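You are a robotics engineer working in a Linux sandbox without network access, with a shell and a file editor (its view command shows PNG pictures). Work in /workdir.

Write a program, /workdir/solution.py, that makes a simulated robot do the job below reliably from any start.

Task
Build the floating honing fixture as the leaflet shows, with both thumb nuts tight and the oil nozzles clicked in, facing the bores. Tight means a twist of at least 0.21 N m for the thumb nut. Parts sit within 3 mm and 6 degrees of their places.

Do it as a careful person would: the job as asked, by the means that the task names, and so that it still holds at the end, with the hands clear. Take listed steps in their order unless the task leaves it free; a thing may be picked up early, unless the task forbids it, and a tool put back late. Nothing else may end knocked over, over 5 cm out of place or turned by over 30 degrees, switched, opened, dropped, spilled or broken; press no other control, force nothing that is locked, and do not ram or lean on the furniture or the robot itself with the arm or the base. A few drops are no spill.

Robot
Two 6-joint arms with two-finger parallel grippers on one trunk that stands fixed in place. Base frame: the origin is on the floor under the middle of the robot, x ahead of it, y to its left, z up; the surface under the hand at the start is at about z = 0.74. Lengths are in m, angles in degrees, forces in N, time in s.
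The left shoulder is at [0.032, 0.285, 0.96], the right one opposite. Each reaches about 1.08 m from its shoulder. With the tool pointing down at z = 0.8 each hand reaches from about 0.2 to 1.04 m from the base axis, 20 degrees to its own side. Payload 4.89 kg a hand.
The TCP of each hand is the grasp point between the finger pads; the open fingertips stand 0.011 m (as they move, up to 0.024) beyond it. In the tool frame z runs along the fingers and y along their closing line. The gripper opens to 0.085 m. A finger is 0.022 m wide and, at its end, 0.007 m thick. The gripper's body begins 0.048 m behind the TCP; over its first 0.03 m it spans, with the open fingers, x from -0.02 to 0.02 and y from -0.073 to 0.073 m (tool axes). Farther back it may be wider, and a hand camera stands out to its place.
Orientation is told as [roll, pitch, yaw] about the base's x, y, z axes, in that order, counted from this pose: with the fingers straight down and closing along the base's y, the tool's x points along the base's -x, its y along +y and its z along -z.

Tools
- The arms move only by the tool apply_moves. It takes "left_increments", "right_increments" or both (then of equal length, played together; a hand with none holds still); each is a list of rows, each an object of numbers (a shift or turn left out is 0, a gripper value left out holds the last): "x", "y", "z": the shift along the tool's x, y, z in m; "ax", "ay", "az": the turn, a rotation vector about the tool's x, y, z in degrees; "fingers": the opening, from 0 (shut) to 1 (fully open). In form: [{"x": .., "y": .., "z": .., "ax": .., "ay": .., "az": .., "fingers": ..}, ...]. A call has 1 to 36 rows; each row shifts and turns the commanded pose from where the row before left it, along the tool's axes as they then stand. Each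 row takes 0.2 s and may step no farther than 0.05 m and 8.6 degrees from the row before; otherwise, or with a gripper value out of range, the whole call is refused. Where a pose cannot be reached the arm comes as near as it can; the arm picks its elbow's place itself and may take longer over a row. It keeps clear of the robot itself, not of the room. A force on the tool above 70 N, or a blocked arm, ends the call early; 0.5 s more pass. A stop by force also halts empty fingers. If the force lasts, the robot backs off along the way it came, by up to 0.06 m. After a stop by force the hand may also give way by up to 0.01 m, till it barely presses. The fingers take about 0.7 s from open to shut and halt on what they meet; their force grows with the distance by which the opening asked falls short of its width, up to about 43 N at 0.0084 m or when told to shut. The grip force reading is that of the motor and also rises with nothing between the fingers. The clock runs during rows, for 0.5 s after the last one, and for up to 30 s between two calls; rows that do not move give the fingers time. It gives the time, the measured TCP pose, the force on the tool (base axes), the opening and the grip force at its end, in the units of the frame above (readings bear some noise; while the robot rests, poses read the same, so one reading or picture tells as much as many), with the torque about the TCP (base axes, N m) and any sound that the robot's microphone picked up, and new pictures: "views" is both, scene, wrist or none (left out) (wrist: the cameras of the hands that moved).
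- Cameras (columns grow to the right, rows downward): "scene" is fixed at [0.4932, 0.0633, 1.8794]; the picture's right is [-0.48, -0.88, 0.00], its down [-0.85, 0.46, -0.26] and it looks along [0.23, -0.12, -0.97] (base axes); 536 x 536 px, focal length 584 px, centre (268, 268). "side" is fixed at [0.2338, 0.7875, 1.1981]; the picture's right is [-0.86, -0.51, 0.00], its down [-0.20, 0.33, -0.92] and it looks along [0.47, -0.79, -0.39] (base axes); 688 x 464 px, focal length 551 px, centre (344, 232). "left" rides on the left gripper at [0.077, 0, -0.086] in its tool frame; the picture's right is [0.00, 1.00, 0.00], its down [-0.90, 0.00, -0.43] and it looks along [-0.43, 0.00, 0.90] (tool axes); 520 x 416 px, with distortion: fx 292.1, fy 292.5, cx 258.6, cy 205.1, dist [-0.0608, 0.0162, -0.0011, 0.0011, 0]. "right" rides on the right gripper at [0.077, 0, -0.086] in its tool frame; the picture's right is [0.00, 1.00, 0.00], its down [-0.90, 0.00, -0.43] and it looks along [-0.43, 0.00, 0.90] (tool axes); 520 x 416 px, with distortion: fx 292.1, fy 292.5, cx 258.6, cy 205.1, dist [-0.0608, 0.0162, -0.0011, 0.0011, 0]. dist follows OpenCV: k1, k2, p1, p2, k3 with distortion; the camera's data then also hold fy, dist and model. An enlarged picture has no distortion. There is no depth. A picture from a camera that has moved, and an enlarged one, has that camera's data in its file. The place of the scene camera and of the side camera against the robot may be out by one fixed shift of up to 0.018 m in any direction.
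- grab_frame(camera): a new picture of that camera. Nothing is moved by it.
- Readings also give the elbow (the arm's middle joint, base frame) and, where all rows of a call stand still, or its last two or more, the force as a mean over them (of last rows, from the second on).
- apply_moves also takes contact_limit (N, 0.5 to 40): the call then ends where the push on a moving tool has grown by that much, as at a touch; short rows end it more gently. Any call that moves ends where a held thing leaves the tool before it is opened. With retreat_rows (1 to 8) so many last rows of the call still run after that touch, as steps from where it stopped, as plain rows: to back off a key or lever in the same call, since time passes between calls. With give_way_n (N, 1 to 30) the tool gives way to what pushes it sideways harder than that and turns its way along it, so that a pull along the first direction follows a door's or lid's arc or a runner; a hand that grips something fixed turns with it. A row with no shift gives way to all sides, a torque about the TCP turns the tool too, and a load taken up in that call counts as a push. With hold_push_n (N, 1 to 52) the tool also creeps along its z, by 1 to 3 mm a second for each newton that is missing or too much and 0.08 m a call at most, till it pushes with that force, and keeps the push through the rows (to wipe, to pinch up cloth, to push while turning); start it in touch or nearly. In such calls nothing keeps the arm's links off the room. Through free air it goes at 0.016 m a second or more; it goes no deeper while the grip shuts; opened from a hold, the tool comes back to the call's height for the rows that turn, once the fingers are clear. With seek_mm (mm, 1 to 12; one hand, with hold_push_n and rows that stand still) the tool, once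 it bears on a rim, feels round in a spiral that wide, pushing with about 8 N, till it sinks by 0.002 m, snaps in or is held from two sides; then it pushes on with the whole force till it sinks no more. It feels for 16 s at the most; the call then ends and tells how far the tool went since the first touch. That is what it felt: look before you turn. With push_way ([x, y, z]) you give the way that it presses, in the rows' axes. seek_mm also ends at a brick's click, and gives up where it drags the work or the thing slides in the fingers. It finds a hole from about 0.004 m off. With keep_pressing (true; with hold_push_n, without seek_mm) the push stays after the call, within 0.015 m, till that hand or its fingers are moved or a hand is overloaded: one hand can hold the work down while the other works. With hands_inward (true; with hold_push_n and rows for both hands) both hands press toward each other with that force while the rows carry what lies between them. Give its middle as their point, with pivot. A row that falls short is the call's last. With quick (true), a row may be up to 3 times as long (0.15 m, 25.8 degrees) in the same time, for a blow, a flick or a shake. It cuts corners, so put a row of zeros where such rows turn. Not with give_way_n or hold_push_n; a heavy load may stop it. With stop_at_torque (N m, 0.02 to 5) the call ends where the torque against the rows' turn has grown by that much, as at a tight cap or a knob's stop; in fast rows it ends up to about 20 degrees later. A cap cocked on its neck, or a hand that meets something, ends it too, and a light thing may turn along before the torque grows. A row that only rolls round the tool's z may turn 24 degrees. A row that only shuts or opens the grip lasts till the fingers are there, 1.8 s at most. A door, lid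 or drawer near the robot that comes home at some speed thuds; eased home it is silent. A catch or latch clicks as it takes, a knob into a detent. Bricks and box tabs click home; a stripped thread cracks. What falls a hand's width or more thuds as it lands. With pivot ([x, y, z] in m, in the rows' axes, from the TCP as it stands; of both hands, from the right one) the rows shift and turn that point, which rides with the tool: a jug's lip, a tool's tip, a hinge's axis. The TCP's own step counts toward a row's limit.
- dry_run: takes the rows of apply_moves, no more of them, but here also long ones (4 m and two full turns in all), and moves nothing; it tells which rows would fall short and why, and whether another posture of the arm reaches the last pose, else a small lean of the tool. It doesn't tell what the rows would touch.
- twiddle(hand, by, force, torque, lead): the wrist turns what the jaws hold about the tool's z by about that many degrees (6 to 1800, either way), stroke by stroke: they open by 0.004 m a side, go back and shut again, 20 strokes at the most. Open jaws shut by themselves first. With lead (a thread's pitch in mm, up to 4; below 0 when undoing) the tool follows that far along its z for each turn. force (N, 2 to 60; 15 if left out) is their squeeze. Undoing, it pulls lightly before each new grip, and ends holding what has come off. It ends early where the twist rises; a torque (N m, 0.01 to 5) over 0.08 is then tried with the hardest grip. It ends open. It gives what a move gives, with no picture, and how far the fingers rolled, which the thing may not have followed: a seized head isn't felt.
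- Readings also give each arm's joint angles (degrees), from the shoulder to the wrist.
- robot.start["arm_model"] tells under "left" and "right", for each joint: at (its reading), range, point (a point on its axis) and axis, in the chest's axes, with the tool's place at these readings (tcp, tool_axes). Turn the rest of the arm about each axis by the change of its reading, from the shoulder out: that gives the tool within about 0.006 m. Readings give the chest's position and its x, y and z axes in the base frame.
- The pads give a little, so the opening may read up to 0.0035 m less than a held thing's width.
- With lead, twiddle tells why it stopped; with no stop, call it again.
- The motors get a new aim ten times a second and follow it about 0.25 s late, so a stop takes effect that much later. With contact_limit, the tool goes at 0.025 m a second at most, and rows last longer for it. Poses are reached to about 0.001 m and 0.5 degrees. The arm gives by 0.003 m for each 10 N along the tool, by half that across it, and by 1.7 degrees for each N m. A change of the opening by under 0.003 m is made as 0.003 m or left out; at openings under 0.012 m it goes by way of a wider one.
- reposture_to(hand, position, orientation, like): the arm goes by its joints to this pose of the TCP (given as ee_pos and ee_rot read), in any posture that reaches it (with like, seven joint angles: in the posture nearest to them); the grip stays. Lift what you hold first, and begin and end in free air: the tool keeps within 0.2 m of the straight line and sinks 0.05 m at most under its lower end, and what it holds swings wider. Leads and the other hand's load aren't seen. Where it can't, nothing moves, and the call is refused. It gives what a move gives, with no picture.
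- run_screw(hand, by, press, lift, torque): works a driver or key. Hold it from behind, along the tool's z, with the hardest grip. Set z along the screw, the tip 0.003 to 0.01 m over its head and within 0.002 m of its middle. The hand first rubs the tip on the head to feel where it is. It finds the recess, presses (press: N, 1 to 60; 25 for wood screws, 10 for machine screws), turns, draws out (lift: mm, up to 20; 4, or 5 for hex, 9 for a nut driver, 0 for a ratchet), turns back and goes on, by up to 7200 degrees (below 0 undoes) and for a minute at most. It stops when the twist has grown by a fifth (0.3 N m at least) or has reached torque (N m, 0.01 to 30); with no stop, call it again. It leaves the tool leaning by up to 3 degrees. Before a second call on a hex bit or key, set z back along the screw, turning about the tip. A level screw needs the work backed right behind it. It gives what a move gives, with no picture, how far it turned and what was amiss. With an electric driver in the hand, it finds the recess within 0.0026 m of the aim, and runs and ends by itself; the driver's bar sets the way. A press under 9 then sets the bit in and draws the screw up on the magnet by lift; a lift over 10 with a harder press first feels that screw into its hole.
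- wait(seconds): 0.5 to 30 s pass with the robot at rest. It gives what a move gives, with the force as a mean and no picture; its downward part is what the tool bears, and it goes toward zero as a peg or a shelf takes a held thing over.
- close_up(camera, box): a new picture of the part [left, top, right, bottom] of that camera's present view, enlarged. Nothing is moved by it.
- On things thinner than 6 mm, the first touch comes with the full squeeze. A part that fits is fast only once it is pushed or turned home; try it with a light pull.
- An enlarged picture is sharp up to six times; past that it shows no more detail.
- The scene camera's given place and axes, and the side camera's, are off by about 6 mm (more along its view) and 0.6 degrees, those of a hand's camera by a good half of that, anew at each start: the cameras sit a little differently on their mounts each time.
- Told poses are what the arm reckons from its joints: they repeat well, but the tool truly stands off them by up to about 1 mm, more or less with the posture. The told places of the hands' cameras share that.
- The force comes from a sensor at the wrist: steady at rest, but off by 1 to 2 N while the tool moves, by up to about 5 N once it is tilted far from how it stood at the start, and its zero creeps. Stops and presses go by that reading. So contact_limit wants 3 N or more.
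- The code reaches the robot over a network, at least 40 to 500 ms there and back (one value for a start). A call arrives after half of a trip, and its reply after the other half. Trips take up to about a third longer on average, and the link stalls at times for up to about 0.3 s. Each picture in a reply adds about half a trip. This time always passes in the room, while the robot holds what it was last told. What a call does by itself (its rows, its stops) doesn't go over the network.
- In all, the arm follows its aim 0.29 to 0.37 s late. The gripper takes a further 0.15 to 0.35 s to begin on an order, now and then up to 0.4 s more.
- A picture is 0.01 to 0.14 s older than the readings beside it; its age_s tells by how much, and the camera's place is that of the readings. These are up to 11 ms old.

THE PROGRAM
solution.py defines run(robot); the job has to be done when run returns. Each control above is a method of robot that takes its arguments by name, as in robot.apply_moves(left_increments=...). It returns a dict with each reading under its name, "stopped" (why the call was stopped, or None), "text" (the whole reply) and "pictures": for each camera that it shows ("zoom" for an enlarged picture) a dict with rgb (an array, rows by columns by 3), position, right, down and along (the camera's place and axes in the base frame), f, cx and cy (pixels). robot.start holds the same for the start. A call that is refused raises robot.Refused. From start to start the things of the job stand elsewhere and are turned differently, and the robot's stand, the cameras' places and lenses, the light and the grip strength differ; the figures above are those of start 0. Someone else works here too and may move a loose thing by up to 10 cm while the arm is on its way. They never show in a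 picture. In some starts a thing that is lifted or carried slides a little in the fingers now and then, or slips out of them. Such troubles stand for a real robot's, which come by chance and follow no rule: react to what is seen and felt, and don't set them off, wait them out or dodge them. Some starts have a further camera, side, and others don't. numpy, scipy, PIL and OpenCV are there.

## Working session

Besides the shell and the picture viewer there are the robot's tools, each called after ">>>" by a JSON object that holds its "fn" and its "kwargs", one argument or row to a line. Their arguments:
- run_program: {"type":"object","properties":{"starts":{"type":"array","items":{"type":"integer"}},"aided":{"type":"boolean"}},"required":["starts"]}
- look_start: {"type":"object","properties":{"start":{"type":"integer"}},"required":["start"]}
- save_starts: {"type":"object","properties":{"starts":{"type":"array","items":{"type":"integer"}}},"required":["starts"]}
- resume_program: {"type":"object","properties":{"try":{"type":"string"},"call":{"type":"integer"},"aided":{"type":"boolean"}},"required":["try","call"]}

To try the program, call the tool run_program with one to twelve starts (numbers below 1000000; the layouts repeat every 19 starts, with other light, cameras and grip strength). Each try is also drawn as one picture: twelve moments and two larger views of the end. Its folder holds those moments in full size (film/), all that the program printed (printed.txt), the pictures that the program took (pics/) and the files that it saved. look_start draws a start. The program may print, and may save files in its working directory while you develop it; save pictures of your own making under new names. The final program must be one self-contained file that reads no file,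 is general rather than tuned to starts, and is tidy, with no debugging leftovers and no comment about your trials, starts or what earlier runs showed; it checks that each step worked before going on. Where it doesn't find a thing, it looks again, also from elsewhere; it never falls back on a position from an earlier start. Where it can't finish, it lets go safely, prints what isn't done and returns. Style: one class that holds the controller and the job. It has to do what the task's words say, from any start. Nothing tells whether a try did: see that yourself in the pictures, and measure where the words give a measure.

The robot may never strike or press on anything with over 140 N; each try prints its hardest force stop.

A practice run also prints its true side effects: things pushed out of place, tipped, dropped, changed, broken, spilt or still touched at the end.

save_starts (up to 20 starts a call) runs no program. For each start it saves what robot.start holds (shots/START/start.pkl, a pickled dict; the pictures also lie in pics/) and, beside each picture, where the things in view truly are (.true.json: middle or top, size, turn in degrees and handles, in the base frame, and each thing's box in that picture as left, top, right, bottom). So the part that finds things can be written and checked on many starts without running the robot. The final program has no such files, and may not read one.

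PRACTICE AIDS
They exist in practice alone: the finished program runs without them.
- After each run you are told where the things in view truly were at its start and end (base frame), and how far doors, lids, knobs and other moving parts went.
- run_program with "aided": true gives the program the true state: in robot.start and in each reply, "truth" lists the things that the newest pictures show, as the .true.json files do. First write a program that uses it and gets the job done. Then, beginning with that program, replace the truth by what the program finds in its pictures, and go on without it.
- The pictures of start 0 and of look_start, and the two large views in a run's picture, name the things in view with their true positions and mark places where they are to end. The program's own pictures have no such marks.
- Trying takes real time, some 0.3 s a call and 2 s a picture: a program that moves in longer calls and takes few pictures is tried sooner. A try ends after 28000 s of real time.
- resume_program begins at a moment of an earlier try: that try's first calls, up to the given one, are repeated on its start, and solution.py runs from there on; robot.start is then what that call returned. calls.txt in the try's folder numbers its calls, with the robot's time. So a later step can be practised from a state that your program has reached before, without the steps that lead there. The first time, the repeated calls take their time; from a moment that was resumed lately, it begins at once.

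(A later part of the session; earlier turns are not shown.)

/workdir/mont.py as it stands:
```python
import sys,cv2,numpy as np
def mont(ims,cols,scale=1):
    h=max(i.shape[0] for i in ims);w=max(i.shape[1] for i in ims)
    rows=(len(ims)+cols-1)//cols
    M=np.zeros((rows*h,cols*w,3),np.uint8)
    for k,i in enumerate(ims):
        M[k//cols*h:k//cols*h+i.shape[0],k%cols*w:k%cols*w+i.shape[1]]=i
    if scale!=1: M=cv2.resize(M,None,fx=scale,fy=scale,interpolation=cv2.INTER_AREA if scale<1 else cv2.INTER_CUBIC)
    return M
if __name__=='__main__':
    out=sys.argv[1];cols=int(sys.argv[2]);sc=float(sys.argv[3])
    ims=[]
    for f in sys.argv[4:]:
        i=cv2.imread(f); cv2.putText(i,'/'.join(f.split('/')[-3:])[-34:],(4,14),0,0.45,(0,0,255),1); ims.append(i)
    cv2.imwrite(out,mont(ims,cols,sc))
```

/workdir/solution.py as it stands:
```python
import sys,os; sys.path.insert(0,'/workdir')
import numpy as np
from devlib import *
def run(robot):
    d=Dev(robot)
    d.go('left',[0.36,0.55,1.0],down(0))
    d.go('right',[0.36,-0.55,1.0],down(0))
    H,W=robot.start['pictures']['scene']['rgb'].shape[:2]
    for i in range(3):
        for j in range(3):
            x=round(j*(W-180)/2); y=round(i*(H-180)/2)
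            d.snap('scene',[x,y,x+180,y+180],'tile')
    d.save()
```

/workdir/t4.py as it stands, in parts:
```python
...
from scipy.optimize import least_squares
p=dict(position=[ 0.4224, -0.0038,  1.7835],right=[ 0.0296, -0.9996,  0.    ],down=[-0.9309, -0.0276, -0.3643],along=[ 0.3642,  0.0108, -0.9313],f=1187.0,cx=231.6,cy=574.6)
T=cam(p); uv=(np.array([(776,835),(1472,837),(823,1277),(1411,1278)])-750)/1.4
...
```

View /workdir/v/a.png

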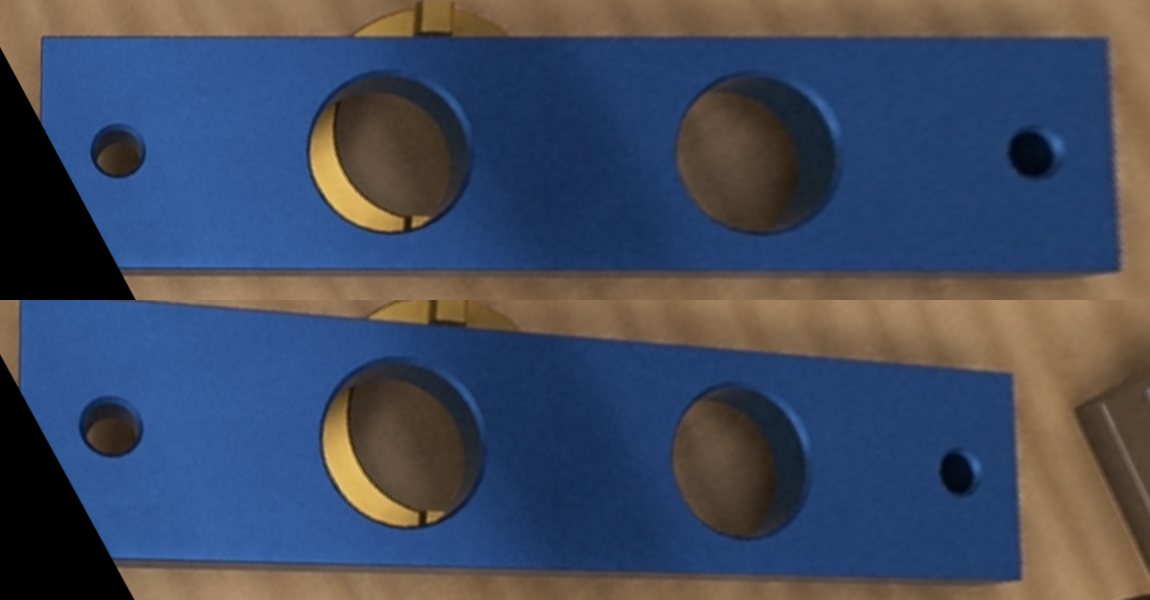

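```bash
cd /workdir; mkdir -p src; cat > src/1_geometry.py <<'E'
"""Builds the floating honing fixture that the leaflet shows.

Parts are found by their colours and located by fitting their outlines to camera pictures. Grips
are chosen by a search that knows the reach of the arms and the shape of the hands.
Lengths are in millimetres, angles in degrees; a pose is a 4 x 4 matrix in the base frame.
"""
from itertools import product
from types import SimpleNamespace as Record

import cv2
import numpy as np
from scipy.spatial.transform import Rotation

# ---------------------------------------------------------------------------------------------
# Poses and solids
# ---------------------------------------------------------------------------------------------

X, Y, Z = np.eye(3)


def frame(at=(0, 0, 0), turn=(0, 0, 0)):
    """The pose at a point, turned by a rotation vector."""
    pose = np.eye(4)
    pose[:3, :3] = cv2.Rodrigues(np.radians(np.array(turn, float)))[0]
    pose[:3, 3] = at
    return pose


def spin(axis, angle):
    return frame(turn=np.multiply(axis, angle))


def inverse(pose):
    result = np.eye(4)
    result[:3, :3] = pose[:3, :3].T
    result[:3, 3] = -pose[:3, 3] @ pose[:3, :3]
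    return result


def carry(pose, points):
    return np.asarray(points, float) @ pose[:3, :3].T + pose[:3, 3]


def shifted(pose, by):
    return frame(by) @ pose


def turned_about(pose, turn, pivot):
    return frame(pivot, turn) @ shifted(pose, -np.asarray(pivot))


def turn_of(pose):
    return Rotation.from_matrix(pose[:3, :3]).as_rotvec(degrees=True)


def norm(vectors):
    return np.linalg.norm(vectors, axis=-1)


def unit(vectors):
    return np.asarray(vectors, float) / np.maximum(norm(vectors), 1e-9)[..., None]


def angle_between(a, b):
    return np.degrees(np.arctan2(norm(np.cross(a, b)), np.dot(a, b)))


def swing(a, b):
    """The shortest turn that takes direction a to direction b."""
    return unit(np.cross(a, b)) * angle_between(a, b)


def wrapped(angle, period=360.0):
    return (angle + period / 2) % period - period / 2


def heading(direction):
    return np.degrees(np.arctan2(direction[1], direction[0]))


def spread(reach, step):
    """Evenly spaced values from -reach to reach, zero among them."""
    count = int(reach / step)
    return np.arange(-count, count + 1) * float(step)


def grid(xs, ys, zs=(0.0,)):
    return np.stack(np.meshgrid(xs, ys, zs, indexing="ij"), -1).reshape(-1, 3).astype(float)


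def box(low, high, pose=np.eye(4)):
    return pose, np.array(low, float), np.array(high, float)


def tube(inner, outer, bottom, top, pose=np.eye(4)):
    """A solid round the z axis of its pose; its bounds are (radius, height)."""
    return pose, np.array([inner or -outer, bottom], float), np.array([outer, top], float)


def along(start, end):
    """The pose at start whose z axis points to end, and the length between them."""
    way = np.subtract(end, start)
    return frame(start, swing(Z, way + 1e-6 * Y)), norm(way)


def rod(start, end, radius):
    pose, length = along(start, end)
    return tube(0, radius, 0, length, pose)


def placed(solids, pose):
    return [(pose @ own, low, high) for own, low, high in solids]


def distance(solids, points):
    """Signed distance of each point from the nearest of the solids."""
    nearest = np.full(len(points), 1e3)
    for pose, low, high in solids:
        local = (points - pose[:3, 3]) @ pose[:3, :3]
        if len(low) == 2:
            local = np.column_stack([np.hypot(local[:, 0], local[:, 1]), local[:, 2]])
        beyond = np.maximum(low - local, local - high).T
        outside = np.sqrt((np.maximum(beyond, 0) ** 2).sum(0))
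        nearest = np.minimum(nearest, outside + np.minimum(np.maximum.reduce(beyond), 0))
    return nearest


def shell(solids, gap):
    """Points on the surfaces of the solids, about gap apart."""
    clouds = []
    for pose, low, high in solids:
        if len(low) == 2:
            low = np.maximum(low, [0, -np.inf])
        ticks = [np.linspace(a, b, int(np.ceil((b - a) / gap)) + 1) for a, b in zip(low, high)]
        nodes = np.stack(np.meshgrid(*ticks), -1).reshape(-1, len(low))
        nodes = nodes[((nodes == low) | (nodes == high)).any(1)]
        if len(low) == 2:
            nodes = np.vstack([r * spokes(1 + int(6.3 * r / gap)) + z * Z for r, z in nodes])
        clouds.append(carry(pose, nodes))
    return np.vstack(clouds)


def spokes(count):
    angles = (np.arange(count) + 0.5) * 2 * np.pi / count
    return np.column_stack([np.cos(angles), np.sin(angles), np.zeros(count)])

E
cat > src/2_shapes.py <<'E'

# ---------------------------------------------------------------------------------------------
# What the things look like
#
# edges: rows of (point, tangent, normal of one face, normal of the other face)
# rods: (start, end, radius at start, radius at end), seen by their two outlines
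# skin: rows of (point, normal, colour)
# ---------------------------------------------------------------------------------------------

WOOD, GREY, BLUE, ORANGE, BRONZE, BRASS, OTHER = range(7)


def rows_of(*columns):
    return np.hstack(np.broadcast_arrays(*[np.atleast_2d(column) for column in columns])).astype(float)


def tinted(points, normals, colour):
    return np.column_stack([rows_of(points, normals), np.full(len(points), colour)])


def circles(profile, centre=(0, 0, 0), gap=3.0):
    """Edges at the inner corners of a (radius, height) profile that runs up the outside first."""
    faces = unit(np.diff(profile, axis=0))
    edges = []
    for (radius, height), before, after in zip(profile[1:-1], faces, faces[1:]):
        out = spokes(max(20, int(6.3 * radius / gap)))
        edges.append(rows_of(radius * out + height * Z + centre, np.cross(Z, out),
                             before[1] * out - before[0] * Z, after[1] * out - after[0] * Z))
    return np.vstack(edges)


def line(start, end, normal, other_normal, gap=3.0):
    way = np.subtract(end, start)
    count = max(3, int(norm(way) / gap))
    return rows_of(start + (np.arange(count)[:, None] + 0.5) / count * way, unit(way), normal, other_normal)


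def rectangle(x0, x1, y0, y1, height, gap=3.0):
    corners = np.array([(x0, y0, height), (x1, y0, height), (x1, y1, height), (x0, y1, height)], float)
    return np.vstack([line(a, b, Z, unit(np.cross(b - a, Z)), gap)
                      for a, b in zip(corners, np.roll(corners, -1, 0))])


def countersink(x, y, height, radius, chamfer):
    profile = [(radius + 5, height), (radius + chamfer, height), (radius, height - chamfer), (radius, height - 5)]
    return circles(profile, (x, y, 0), 2.0)


def surround(edges, gap):
    """Skin that asks for bare table just outside a rectangle."""
    return tinted((edges[:, :3] + gap * edges[:, 9:])[::3], Z, WOOD)


def shape_of(edges, skin, solids, rods=(), gap=3.0, **more):
    cloud = shell(solids, gap)
    middle = (cloud.min(0) + cloud.max(0)) / 2
    return Record(edges=np.vstack(edges), skin=np.vstack(skin), solids=solids, rods=rods, cloud=cloud,
                  middle=middle, extent=norm(cloud - middle).max(), **more)


def lathe_skin(profile, colour):
    skin = []
    for a, b in zip(np.array(profile, float), np.array(profile[1:], float)):
        length, face, out = norm(b - a), unit(b - a), spokes(24)
        if length >= 2:
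            for share in (np.arange(np.ceil(length / 6)) + 0.5) / np.ceil(length / 6):
                radius, height = a + share * (b - a)
                skin.append(tinted(radius * out + height * Z, face[1] * out - face[0] * Z, colour))
    return np.vstack(skin)


def lathe_part(profile, colour, solids, edges=(), marks=None, **more):
    closed = profile + profile[:2]
    walls = [((0, 0, a[1]), (0, 0, b[1]), a[0], b[0]) for a, b in zip(profile, profile[1:])
             if a[0] == b[0] and b[1] > a[1]]
    radius, height = np.max(profile, axis=0)
    if marks is not None:
        edges = [marks, *edges]
    return shape_of([circles(closed), *edges], [lathe_skin(closed[:-1], colour)], solids, walls,
                    colour=colour, radius=radius, height=height, marks=marks, **more)


def washer(inner, outer, height, inner_chamfer, outer_chamfer):
    i, o = inner_chamfer, outer_chamfer
    return [(outer - o, 0), (outer, o), (outer, height - o), (outer - o, height),
            (inner + i, height), (inner, height - i), (inner, i), (inner + i, 0)]


def plain_part(inner, outer, height, colour, **more):
    return lathe_part(washer(inner, outer, height, 1.1, 0.8), colour, [tube(inner, outer, 0, height)], **more)


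def ring_shape():
    """The tabs lie along x, the slots under the ring along y."""
    tabs = [rectangle(a, b, -3, 3, 16, 1.0) for a, b in ((19.7, 26.4), (-26.4, -19.7))]
    flanks = [line((s * 20.3, t * 4, height), (s * 26, t * 4, height), t * Y, normal, 1.0)
              for s in (-1, 1) for t in (-1, 1) for height, normal in ((15, unit(t * Y + Z)), (12, t * Y))]
    solids = [tube(19.1, 27, 0, 12), box((19.5, -4, 12), (26.5, 4, 16)), box((-26.5, -4, 12), (-19.5, 4, 16))]
    return lathe_part(washer(19.1, 27, 12, 1.0, 0.9), BRASS, solids, marks=np.vstack(tabs + flanks))


def nest_shape():
    """The white marks, and the slots under them, lie along x."""
    profile = [(26.1, 0), (27, 0.9), (27, 17.1), (26.1, 18), (23.6, 18), (22.3, 16.7), (22.3, 10),
               (16, 10), (15, 9), (15, 0)]
    marks = [rectangle(a, b, -1.6, 1.6, 18, 0.5) for a, b in ((23.6, 25.8), (-25.8, -23.6))]
    return lathe_part(profile, GREY, [tube(15, 27, 0, 10), tube(22.3, 27, 8, 18)], marks=np.vstack(marks))


def nut_shape():
    profile = [(8.4, 0), (9, 0.6), (9, 6), (15.2, 6), (15.8, 6.7), (15.8, 19.3), (15.2, 20),
               (5.4, 20), (4.2, 18.8), (4.2, 0)]
    return lathe_part(profile, GREY, [tube(4.2, 9, 0, 8), tube(4.2, 16, 6, 20)])


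def nozzle_shape():
    """It stands on the tip of its pin, with the spout along x."""
    stem = [(0, 0), (3, 0), (4, 1), (4, 10), (6.4, 10), (7, 10.6), (7, 74)]
    head = [(7, 74), (7.4, 74), (8, 74.6), (8, 91), (7, 92), (0, 92)]
    root, bend, tip = np.array([(8.5, 0, 83), (16, 0, 81.2), (30.5, 0, 77.6)])
    rods = [((0, 0, 1), (0, 0, 10), 4, 4), ((0, 0, 11), (0, 0, 74), 7, 7), ((0, 0, 75), (0, 0, 91), 8, 8),
            (root, bend, 4.2, 4.2), (bend, tip, 4.2, 1.8)]
    spout = root + np.linspace(0.05, 0.85, 16)[:, None] * (tip - root)
    skin = [lathe_skin(stem, BRASS), lathe_skin(head, ORANGE)]
    skin += [tinted(spout + 2.5 * side, side, ORANGE) for side in (Y, -Y, Z)]
    solids = [tube(0, 4, 0, 12), tube(0, 7, 10, 76), tube(0, 8, 74, 92), rod(root, bend, 4.2), rod(bend, tip, 2.6)]
    return shape_of([circles(stem + head[1:], gap=2.0)], skin, solids, rods, 2.0, colour=ORANGE, marks=None)


def bridge_shape():
    """It lies along y, like the base plate."""
    outline = rectangle(-23.6, 23.6, -107.6, 107.6, 12, 2.0)
    holes = [countersink(0, s * y, 12, r, 1.0) for y, r in ((BORE_Y, 15.5), (STUD_Y, 4.5)) for s in (-1, 1)]
    foot = rectangle(-24, 24, -108, 108, 0.4, 4.0)
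    foot[:, 6:9] = foot[:, 9:]
    face = np.vstack([grid((-20, 20), spread(104, 8), (12,)), grid(spread(14, 7), (-72, -10, 0, 10, 72), (12,))])
    return shape_of([outline, foot, *holes], [tinted(face, Z, BLUE)], [box((-24, -108, 0), (24, 108, 12))],
                    colour=BLUE, height=12, marks=None)


def plate_shape():
    """The origin lies on the top face between the bores; x points to the nozzle holes."""
    outline = rectangle(-45, 70, -125, 125, 0)
    edges, rods, solids = [outline], [], [box((-45, -125, -PLATE_HEIGHT), (70, 125, 0))]
    for s in (-1, 1):
        edges += [countersink(0, s * BORE_Y, 0, 18.7, 1.3), countersink(NOZZLE_X, s * BORE_Y, 0, 4.3, 1.0)]
        rods.append(((0, s * STUD_Y, 3), (0, s * STUD_Y, 50), 4, 4))
        solids.append(tube(0, 4, 0, STUD_HEIGHT, frame((0, s * STUD_Y, 0))))
        solids += [tube(0, 6, 0, 5, frame((x, s * 113, 0))) for x in (-33, 58)]
        solids += [box((-4, -3, 0), (4, 3, 4), frame((0, s * BORE_Y + key, 0))) for key in (-24, 24)]
    skin = [tinted(grid((-36, 30, 62), spread(105, 15)), Z, GREY), surround(outline, 22)]
    return shape_of(edges, skin, solids, rods, 4.0)


def rest_shape():
    outline = rectangle(-25, 25, -85, 85, 3)
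    bars = [(s * 68 - 6, s * 68 + 6) for s in (-1, 1)]
    solids = [box((-25, -85, 0), (25, 85, 3))] + [box((-25, a, 0), (25, b, 16)) for a, b in bars]
    skin = [tinted(grid((-16, 0, 16), spread(72, 12), (3,)), Z, GREY), surround(outline, 14)]
    return shape_of([outline] + [rectangle(-25, 25, a, b, 16) for a, b in bars], skin, solids, gap=4.0)


def holder_shape():
    outline = rectangle(-15, 15, -45, 45, 15)
    edges = [outline, rectangle(-12, 12, 45, 67, 3), rectangle(-12, 12, -67, -45, 3)]
    solids = [box((-15, -45, 0), (15, 45, 15)), box((-12, -67, 0), (12, 67, 3))]
    solids += [tube(0, 5, 0, 7, frame((0, s * 56, 0))) for s in (-1, 1)]
    skin = [tinted(grid((-8, 8), spread(60, 10), (9,)), Z, GREY), surround(rectangle(-15, 15, -67, 67, 3), 14)]
    return shape_of(edges, skin, solids, gap=4.0)


def leaflet_shape():
    """The board leans back from its lower edge, which lies along y."""
    lean = frame((0, 0, 2), -60 * Y)
    outline = rectangle(0, 297, -210, 210, 0, 8.0)
    edges = np.hstack([carry(lean, outline[:, :3])] + [outline[:, i:i + 3] @ lean[:3, :3].T for i in (3, 6, 9)])
    margin = carry(lean, np.vstack([grid((8,), spread(200, 20)), grid(range(20, 200, 20), (-202, 202))]))
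    outside = np.vstack([grid((-14,), spread(200, 20)), grid((0, 15), (-235, 235))])
    skin = [tinted(margin, lean[:3, 2], GREY), tinted(outside, Z, WOOD)]
    solids = [box((0, -210, -4), (297, 210, 0), lean), box((10, -190, 0), (150, 190, 3))]
    return shape_of([edges], skin, solids, gap=10.0)


PLATE_HEIGHT, STUD_HEIGHT = 18.0, 66.0
BORE_Y, STUD_Y, NOZZLE_X = 37.0, 92.0, 50.0

SHAPES = {
    "guide sleeve": plain_part(14.2, 18.3, 19, BRONZE),
    "float ring": ring_shape(),
    "nest": nest_shape(),
    "bushing": plain_part(14.0, 22, 20, GREY),
    "spacer": plain_part(4.3, 10, 43, GREY),
    "bridge": bridge_shape(),
    "thumb nut": nut_shape(),
    "nozzle": nozzle_shape(),
    "plate": plate_shape(),
    "rest": rest_shape(),
    "holder": holder_shape(),
    "leaflet": leaflet_shape(),
}

E
cat > src/3_vision.py <<'E'

# ---------------------------------------------------------------------------------------------
# Pictures
# ---------------------------------------------------------------------------------------------


def told_pose(picture):
    pose = frame(1000 * np.asarray(picture["position"]))
    axes = np.column_stack([picture["right"], picture["down"], picture["along"]])
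    pose[:3, :3] = Rotation.from_matrix(axes).as_matrix()
    return pose


def chroma_of(rgb):
    """Log ratios red to green and green to blue: they change little with shade and exposure."""
    logs = np.log(cv2.GaussianBlur(rgb.astype(np.float32), (0, 0), 0.8) + 4)
    return np.dstack([logs[..., 0] - logs[..., 1], logs[..., 1] - logs[..., 2]])


def wood_chroma(rgb):
    """The commonest warm chroma in a picture that shows much of the bench."""
    values = chroma_of(rgb)[rgb.max(2) < 250]
    values = values[values[:, 1] > np.percentile(values[:, 1], 90) - 0.1]
    return np.median(values, axis=0)


def colours_of(rgb, wood):
    red, yellow = np.moveaxis(chroma_of(rgb) - wood, 2, 0)
    glare = rgb[..., 1] > 235
    tests = [(red < -0.33) & (yellow < -0.36),
             (red > 0.3) & (red > 0.85 * yellow),
             (red > 0.07) & (yellow > 0.14) & (red > 0.2 * yellow + 0.02),
             (yellow > 0.14) | (yellow - red > 0.19) | (glare & (yellow - red > 0.06)),
             red + yellow < -0.24,
             (abs(red) < 0.12) & (abs(yellow) < 0.16)]
    return np.select(tests, [BLUE, ORANGE, BRONZE, BRASS, GREY, WOOD], OTHER).astype(np.uint8)


def view_of(picture, pose, wood, blockers=()):
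    """A distortion-free picture, made ready for measuring. blockers are solids that hide things."""
    logs = np.log(cv2.GaussianBlur(picture["rgb"].astype(np.float32), (0, 0), 0.6) + 12)
    mix = np.array([[0.33, 1.6, 0], [0.34, -1.6, 1.2], [0.33, 0, -1.2]], np.float32)
    return Record(pose=pose, f=picture["f"], centre=np.array([picture["cx"], picture["cy"]]) - 0.5,
                  tone=logs @ mix, colours=colours_of(picture["rgb"], wood), blockers=list(blockers), grains={})


def project(view, points):
    local = carry(inverse(view.pose), points)
    return view.centre + view.f * local[..., :2] / np.maximum(local[..., 2:], 1.0)


def in_picture(view, pixels, margin=1):
    height, width = view.colours.shape
    return ((pixels >= margin) & (pixels < (width - 1 - margin, height - 1 - margin))).all(-1)


def pixel_values(image, pixels, fill):
    column, row = np.moveaxis(np.rint(pixels).astype(int), -1, 0)
    inside = (column >= 0) & (row >= 0) & (column < image.shape[1]) & (row < image.shape[0])
    values = image[row * inside, column * inside]
    values[~inside] = fill
    return values


def pixel_size(view, point):
    return max(carry(inverse(view.pose), point)[2], 1.0) / view.f


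def unhidden(points, eye, solids):
    """Which of the points are seen from the eye, past the solids."""
    ways, lengths = unit(eye - points), np.minimum(norm(eye - points) - 25, 200)
    gone, seen = np.full(len(points), 1.0), np.ones(len(points), bool)
    for _ in range(24):
        open_rays = np.flatnonzero(seen & (gone < lengths))
        if not len(open_rays):
            break
        gaps = distance(solids, points[open_rays] + gone[open_rays, None] * ways[open_rays])
        seen[open_rays] = gaps > -0.6
        gone[open_rays] += np.maximum(gaps, 0) + 1.2
    return seen


def facing_edges(shape, pose, eye):
    """Points and tangents, in the base frame, of the edges and outlines that face the eye."""
    eye = carry(inverse(pose), eye)
    sight = unit(eye - shape.edges[:, :3])
    facing = np.maximum((sight * shape.edges[:, 6:9]).sum(1), (sight * shape.edges[:, 9:]).sum(1)) > 0.05
    edges = [shape.edges[facing]]
    for start, end, first, last in shape.rods:
        axis = unit(np.subtract(end, start))
        across = eye - start - np.dot(eye - start, axis) * axis
        if norm(across) > 1.3 * max(first, last):
            cosine = max(first, last) / norm(across)
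            for side in (-1, 1):
                out = cosine * unit(across) + side * np.sqrt(1 - cosine ** 2) * np.cross(axis, unit(across))
                edges.append(line(start + first * out, end + last * out, out, out, 1.5))
    edges = np.vstack(edges)
    return carry(pose, edges[:, :3]), edges[:, 3:6] @ pose[:3, :3].T


def facing_skin(shape, pose, eye):
    """Skin points that show their own colour, and not the mirrored table, with these colours."""
    points, normals = carry(pose, shape.skin[:, :3]), shape.skin[:, 3:6] @ pose[:3, :3].T
    sight = unit(eye - points)
    cosine = (sight * normals).sum(1)
    shown = (cosine > 0.3) & (2 * cosine * normals[:, 2] - sight[:, 2] > -0.2)
    return points[shown], shape.skin[shown, 6]


def picture_normals(view, points, tangents):
    ways = unit(project(view, points + 0.1 * tangents) - project(view, points))
    return np.column_stack([-ways[:, 1], ways[:, 0]])


def grain_of(view, pixels):
    """Edge directions, as doubled angles, of the picture shrunk by about that many pixels."""
    level = max(0, round(2 * np.log2(pixels)))
    if level not in view.grains:
        scale = 2 ** (-level / 2)
        small = cv2.resize(view.tone, None, fx=scale, fy=scale, interpolation=cv2.INTER_AREA)
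        du, dv = (cv2.Sobel(small, cv2.CV_32F, *order, scale=1 / 8) for order in ((1, 0), (0, 1)))
        uu, uv, vv = (du * du).sum(2), (du * dv).sum(2), (dv * dv).sum(2)
        doubled = np.dstack([uu - vv, 2 * uv]) / (uu + vv + 0.08 ** 2)[..., None]
        view.grains[level] = cv2.GaussianBlur(doubled, (0, 0), 0.6), scale
    return view.grains[level]


def scan(shape, pose, shifts, view, blur):
    """How well the shape matches the picture at each shift of the pose, to within about blur."""
    eye = view.pose[:3, 3]
    centred = shifted(pose, shifts.mean(0))
    shifts = (shifts - shifts.mean(0))[:, None]
    points, tangents = (part[::1 + len(part) // 200] for part in facing_edges(shape, centred, eye))
    skin, colours = (part[::1 + len(part) // 100] for part in facing_skin(shape, centred, eye))
    if not len(points) or not len(skin):
        return np.zeros(len(shifts))
    nu, nv = picture_normals(view, points, tangents).T
    grain, scale = grain_of(view, blur / pixel_size(view, centred[:3, 3]))
    seen = pixel_values(grain, (project(view, points + shifts) + 0.5) * scale - 0.5, 0)
    lined_up = (seen[..., 0] * (nu * nu - nv * nv) + seen[..., 1] * 2 * nu * nv).mean(1)
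    coloured = (pixel_values(view.colours, project(view, skin + shifts), OTHER) == colours).mean(1)
    return np.maximum(lined_up, 0) * (0.15 + 0.85 * coloured)


def visible_edges(shape, pose, view):
    points, tangents = facing_edges(shape, pose, view.pose[:3, 3])
    keep = in_picture(view, project(view, points), 3)
    keep[keep] = unhidden(points[keep], view.pose[:3, 3], placed(shape.solids, pose) + view.blockers)
    return carry(inverse(pose), points[keep]), tangents[keep] @ pose[:3, :3]


def edge_offsets(view, points, tangents, width):
    """For each model point: its picture normal, the pixels along it to the edges within about
    width pixels, and how much to trust that."""
    normals = picture_normals(view, points, tangents)
    step = max(0.5, width / 3)
    ticks = spread(2.5 * width + 3 * step, step)
    taps = (project(view, points)[:, None] + ticks[:, None] * normals[:, None]).astype(np.float32)
    sideways = (normals[:, None, ::-1] * (1, -1)).astype(np.float32)
    tone = sum(cv2.remap(view.tone, taps + k * sideways, None, cv2.INTER_LINEAR, borderMode=cv2.BORDER_REPLICATE)
               for k in (-1.5, 0, 1.5)) / 3
    slope = norm(tone[:, 2:] - tone[:, :-2]) / min(2 * step, 2.5)
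    before, peak, after = slope[:, :-2], slope[:, 1:-1], slope[:, 2:]
    is_peak = (peak > before) & (peak >= after)
    places = ticks[2:-2] + step * is_peak * (after - before) / np.maximum(4 * peak - 2 * before - 2 * after, 1e-6)
    weights = is_peak * peak ** 2 / (peak ** 2 + 0.06 ** 2) * np.exp(-0.5 * (places / width) ** 2)
    total = weights.sum(1)
    return normals, (weights * places).sum(1) / (total + 1e-9), total / (total + 0.25)


def fit(shape, pose, views, slack, blur=1.5, axes=None, mount_slack=None):
    """Moves the pose till the shape's edges lie on those in the views.

    slack tells how far it may be off, along and about the axes (its own if left out). With
    mount_slack, one common error of the views' cameras is fitted as well, and taken out of them.
    """
    axes = (pose if axes is None else axes)[:3, :3]
    stiffness = 1 / np.concatenate([slack, mount_slack or [1e-4] * 6]) ** 2
    start, pivot, cameras = pose, carry(pose, shape.middle), [view.pose for view in views]
    finest = [max(0.9 * pixel_size(view, pivot), 0.15) for view in views]
    change = np.zeros(12)
    for stage, width in enumerate(np.geomspace(blur, min(*finest, blur), 6)):
        if stage % 3 == 0:
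            models = [visible_edges(shape, pose, view) for view in views]
        for _ in range(3):
            matrix, pull = np.diag(stiffness), -stiffness * change
            for view, (points, tangents), fine in zip(views, models, finest):
                if len(points):
                    points, tangents = carry(pose, points), tangents @ pose[:3, :3].T
                    pixels = max(width, fine) / pixel_size(view, pivot)
                    normals, offsets, trust = edge_offsets(view, points, tangents, pixels)
                    local = carry(inverse(view.pose), points)
                    depth = local[:, 2:]
                    sight = np.hstack([normals, -(normals * local[:, :2]).sum(1)[:, None] / depth]) * view.f / depth
                    push = sight @ view.pose[:3, :3].T @ axes
                    arm = (points - carry(pose, shape.middle)) @ axes
                    rates = np.hstack([push, np.radians(np.cross(arm, push)),
                                       -sight, -np.radians(np.cross(local, sight))])
                    weighted = rates.T * trust / (2 * pixels) ** 2
                    matrix += weighted @ rates
                    pull += 1.4 * weighted @ offsets
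            change += np.linalg.solve(matrix, pull)
            pose = shifted(turned_about(start, axes @ change[3:6], pivot), axes @ change[:3])
            if mount_slack:
                for view, camera in zip(views, cameras):
                    view.pose = camera @ frame(change[6:9], change[9:])
    return Record(pose=pose, mount=frame(change[6:9], change[9:]), **judge(shape, pose, views))


def judge(shape, pose, views):
    """The shares of the visible edges and skin that the views bear out, and of the edges in sight."""
    trusts, matches, facing = [[0.0]], [[False]], 1
    for view in views:
        eye = view.pose[:3, 3]
        points, tangents = visible_edges(shape, pose, view)
        facing += len(facing_edges(shape, pose, eye)[0])
        if len(points):
            width = max(0.7, 0.2 / pixel_size(view, pose[:3, 3]))
            trusts.append(edge_offsets(view, carry(pose, points), tangents @ pose[:3, :3].T, width)[2])
        skin, colours = facing_skin(shape, pose, eye)
        keep = in_picture(view, project(view, skin)) & unhidden(skin, eye, placed(shape.solids, pose) + view.blockers)
        matches.append(pixel_values(view.colours, project(view, skin[keep]), OTHER) == colours[keep])
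    trusts = np.concatenate(trusts)
    support, colour = np.mean(trusts) / 0.8, np.mean(np.concatenate(matches))
    return dict(support=support, colour=colour, sight=len(trusts) / facing, merit=support * (0.3 + 0.7 * colour))


def locate(shape, poses, shifts, view, blur, slack, tries=2, axes=None):
    """Scans the poses at all shifts and fits the best few; gives the best fit."""
    scores = np.array([scan(shape, pose, shifts, view, blur) for pose in poses])
    fits = []
    for _ in range(tries):
        which, where = np.unravel_index(scores.argmax(), scores.shape)
        if fits and scores[which, where] < 0.6 * fits[0].scanned:
            break
        fits.append(fit(shape, shifted(poses[which], shifts[where]), [view], slack, blur, axes))
        fits[-1].scanned = scores[which, where]
        alike = [norm(turn_of(inverse(poses[which]) @ pose)) < 12 for pose in poses]
        scores[np.ix_(alike, norm(shifts - shifts[where]) < 2 * blur)] = -1
    return max(fits, key=lambda result: result.merit)


def turn_to_marks(shape, pose, view):
    """Turns a round part about its axis till its tabs or marks match; also gives how clearly."""
    marks = Record(edges=shape.marks, rods=(), solids=shape.solids)
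    width = max(0.8, 0.3 / pixel_size(view, pose[:3, 3]))
    angles, scores = np.arange(0, 180, 1.5), []
    for angle in angles:
        points, tangents = facing_edges(marks, pose @ spin(Z, angle), view.pose[:3, 3])
        trust = edge_offsets(view, points, tangents, width)[2]
        radial = abs((unit(points - pose[:3, 3] - shape.height * pose[:3, 2]) * tangents).sum(1)) > 0.7
        scores.append(np.mean(trust[radial]) * np.mean(trust))
    best = np.argmax(scores)
    rival = max(np.array(scores)[abs(wrapped(angles - angles[best], 180)) > 25])
    return pose @ spin(Z, angles[best]), scores[best] / (rival + 0.02)

E
cat > build.sh <<'E'
#!/bin/bash
cd /workdir; cat src/[0-9]*.py > main.py; cp main.py solution.py
for f in "$@"; do cat $f >> solution.py; done
E
chmod +x build.sh; ./build.sh
cat > dv.py <<'E'
from main import *
import pickle,time
from mont import mont
np.set_printoptions(precision=2,suppress=True,linewidth=200)
def draw(rgb,view,items,scale=1):
    im=cv2.resize(rgb[:,:,::-1].copy(),None,fx=scale,fy=scale,interpolation=cv2.INTER_CUBIC)
    for shape,pose in items:
        P,T=visible_edges(shape,pose,view)
        if len(P):
            for u in (project(view,carry(pose,P))+.5)*scale-.5:
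                cv2.circle(im,(int(round(u[0])),int(round(u[1]))),0 if scale<2 else 1,(0,255,0),-1)
    return im
def show(r): return f"{r.pose[:3,3]} tilt {angle_between(r.pose[:3,2],Z):.1f} yaw {heading(r.pose[:3,0]):.1f} sup {r.support:.2f} col {r.colour:.2f} sight {r.sight:.2f}"
E
cat > t5.py <<'E'
from dv import *
L=pickle.load(open('runs/004_start10/log.pkl','rb'))
st=pickle.load(open('shots/10/start.pkl','rb'))
wood={c:wood_chroma(p['rgb']) for c,p in st['pictures'].items()}; print(wood)
V=[view_of(L[i],told_pose(L[i]),wood['left']) for i in (1,3,5,7,9,11)]
P=SHAPES['plate']
t=time.time()
for v in V: print(show(locate(P,[frame((810,0,758))],grid(spread(8,1),spread(8,1)),v,1.0,[5,5,.01,.01,.01,2])))
print(time.time()-t)
r=fit(P,frame((810,0,758)),V,[5,5,.01,.01,.01,2],2.5,mount_slack=[4,4,4,.6,.6,.6]); print(show(r),r.mount[:3,3],turn_of(r.mount)); M=r.mount
for v in V: print(show(fit(P,r.pose,[v],[5,5,3,.01,.01,2],1.0)))
ims=[draw(L[3]['rgb'],V[1],[(P,r.pose)])]
for n,ii,X0 in [('guide sleeve',(15,16),[694,-94,740]),('nest',(21,22),[788,326,740]),('float ring',(23,24),[896,327,740]),('bushing',(25,26),[752,-235,740]),('spacer',(27,28),[762,-135,740]),('thumb nut',(29,30),[892,-417,740]),('nozzle',(17,18),[720,40,747]),('bridge',(19,20),[638,171,753])]:
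    S=SHAPES[n]
    for i in ii:
        t=time.time()
        v=view_of(L[i],told_pose(L[i])@(M if L[i]['cam']=='left' else np.eye(4)),wood[L[i]['cam']])
        poses=[frame(X0)];sl=[3,3,3,4,4,.01]
        if n=='nozzle': poses=[frame(X0,Z*a)@spin(X,90)@spin(Z,-10) for a in range(-30,10,3)]; sl=[3,3,3,5,5,10]
        if n=='bridge': poses=[frame(X0,Z*62)@spin(X,7)]; sl=[3,3,3,5,5,5]
        r=locate(S,poses,grid(spread(8,1),spread(8,1)),v,1.0,sl); c=0
        if S.marks is not None:
            p,c=turn_to_marks(S,r.pose,v); r=fit(S,p,[v],[3,3,3,4,4,3],0.5)
        print(n,show(r),'%.1f'%c,'%.2fs'%(time.time()-t))
        if i==ii[0]: ims.append(draw(L[i]['rgb'],v,[(S,r.pose)]))
cv2.imwrite('v/a.png',mont(ims,3))
E
python3 t5.py
```

```text
{'scene': array([0.17, 0.28], dtype=float32), 'right': array([0.21, 0.3 ], dtype=float32), 'left': array([0.22, 0.3 ], dtype=float32), 'side': array([0.2 , 0.33], dtype=float32)}
[810.45   0.21 758.  ] tilt 0.0 yaw -0.2 sup 0.87 col 0.99 sight 0.93
[810.05  -0.33 758.  ] tilt 0.0 yaw -0.2 sup 0.85 col 0.98 sight 0.87
[810.54  -0.07 758.  ] tilt 0.0 yaw -0.1 sup 0.86 col 0.99 sight 0.86
[809.7   -0.62 758.  ] tilt 0.0 yaw -0.1 sup 0.85 col 0.99 sight 0.90
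[810.04  -0.6  758.  ] tilt 0.0 yaw -0.1 sup 0.86 col 0.96 sight 0.93
[810.4    0.31 758.  ] tilt 0.0 yaw -0.2 sup 0.87 col 0.98 sight 0.93
0.9005208015441895
[810.25  -0.32 758.  ] tilt 0.0 yaw -0.2 sup 0.86 col 0.99 sight 0.90 [-1.59 -0.45 -0.22] [-0.1   0.24  0.08]
[810.37  -0.17 758.14] tilt 0.0 yaw -0.2 sup 0.87 col 0.99 sight 0.93
[810.41  -0.52 757.88] tilt 0.0 yaw -0.2 sup 0.86 col 0.98 sight 0.87
[810.14  -0.21 758.  ] tilt 0.0 yaw -0.1 sup 0.86 col 0.99 sight 0.86
[810.06  -0.44 757.74] tilt 0.0 yaw -0.1 sup 0.86 col 0.99 sight 0.90
[810.2   -0.23 757.72] tilt 0.0 yaw -0.1 sup 0.88 col 0.96 sight 0.93
[810.2   -0.29 758.27] tilt 0.0 yaw -0.2 sup 0.87 col 0.98 sight 0.93
guide sleeve [694.03 -94.69 740.06] tilt 0.4 yaw 0.0 sup 0.91 col 0.96 sight 1.00 0.0 0.05s
guide sleeve [694.48 -94.86 740.19] tilt 0.3 yaw -0.0 sup 0.92 col 0.96 sight 1.00 0.0 0.06s
nest [788.71 325.31 738.55] tilt 0.4 yaw 120.2 sup 0.87 col 0.99 sight 0.96 1.5 0.15s
nest [788.48 325.62 738.28] tilt 0.3 yaw 120.5 sup 0.88 col 0.99 sight 0.96 1.9 0.15s
float ring [896.04 326.56 739.69] tilt 0.8 yaw 155.7 sup 0.88 col 0.95 sight 0.98 3.8 0.16s
float ring [896.28 326.63 739.33] tilt 0.4 yaw 156.0 sup 0.91 col 0.95 sight 0.97 5.2 0.15s
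bushing [ 749.98 -232.32  744.81] tilt 0.6 yaw -0.0 sup 0.89 col 0.98 sight 1.00 0.0 0.06s
bushing [ 750.   -238.21  744.51] tilt 0.7 yaw 0.0 sup 0.90 col 0.98 sight 1.00 0.0 0.06s
spacer [ 759.71 -132.71  745.29] tilt 0.6 yaw -0.0 sup 0.88 col 0.96 sight 0.94 0.0 0.05s
spacer [ 760.45 -138.81  745.04] tilt 0.5 yaw 0.0 sup 0.88 col 0.96 sight 0.94 0.0 0.05s
thumb nut [ 891.24 -414.16  742.68] tilt 0.5 yaw -0.0 sup 0.85 col 0.98 sight 0.83 0.0 0.05s
thumb nut [ 890.13 -419.24  742.74] tilt 0.6 yaw -0.0 sup 0.89 col 0.98 sight 0.83 0.0 0.06s
nozzle [728.07  39.16 746.13] tilt 90.6 yaw -12.7 sup 0.77 col 0.99 sight 0.93 0.0 0.14s
nozzle [728.68  39.26 745.14] tilt 90.1 yaw -13.6 sup 0.79 col 0.89 sight 0.95 0.0 0.14s
bridge [637.14 170.24 752.01] tilt 6.9 yaw 62.0 sup 0.81 col 0.99 sight 0.95 0.0 0.09s
bridge [637.46 170.34 751.81] tilt 6.3 yaw 62.0 sup 0.87 col 0.97 sight 1.00 0.0 0.09s
```

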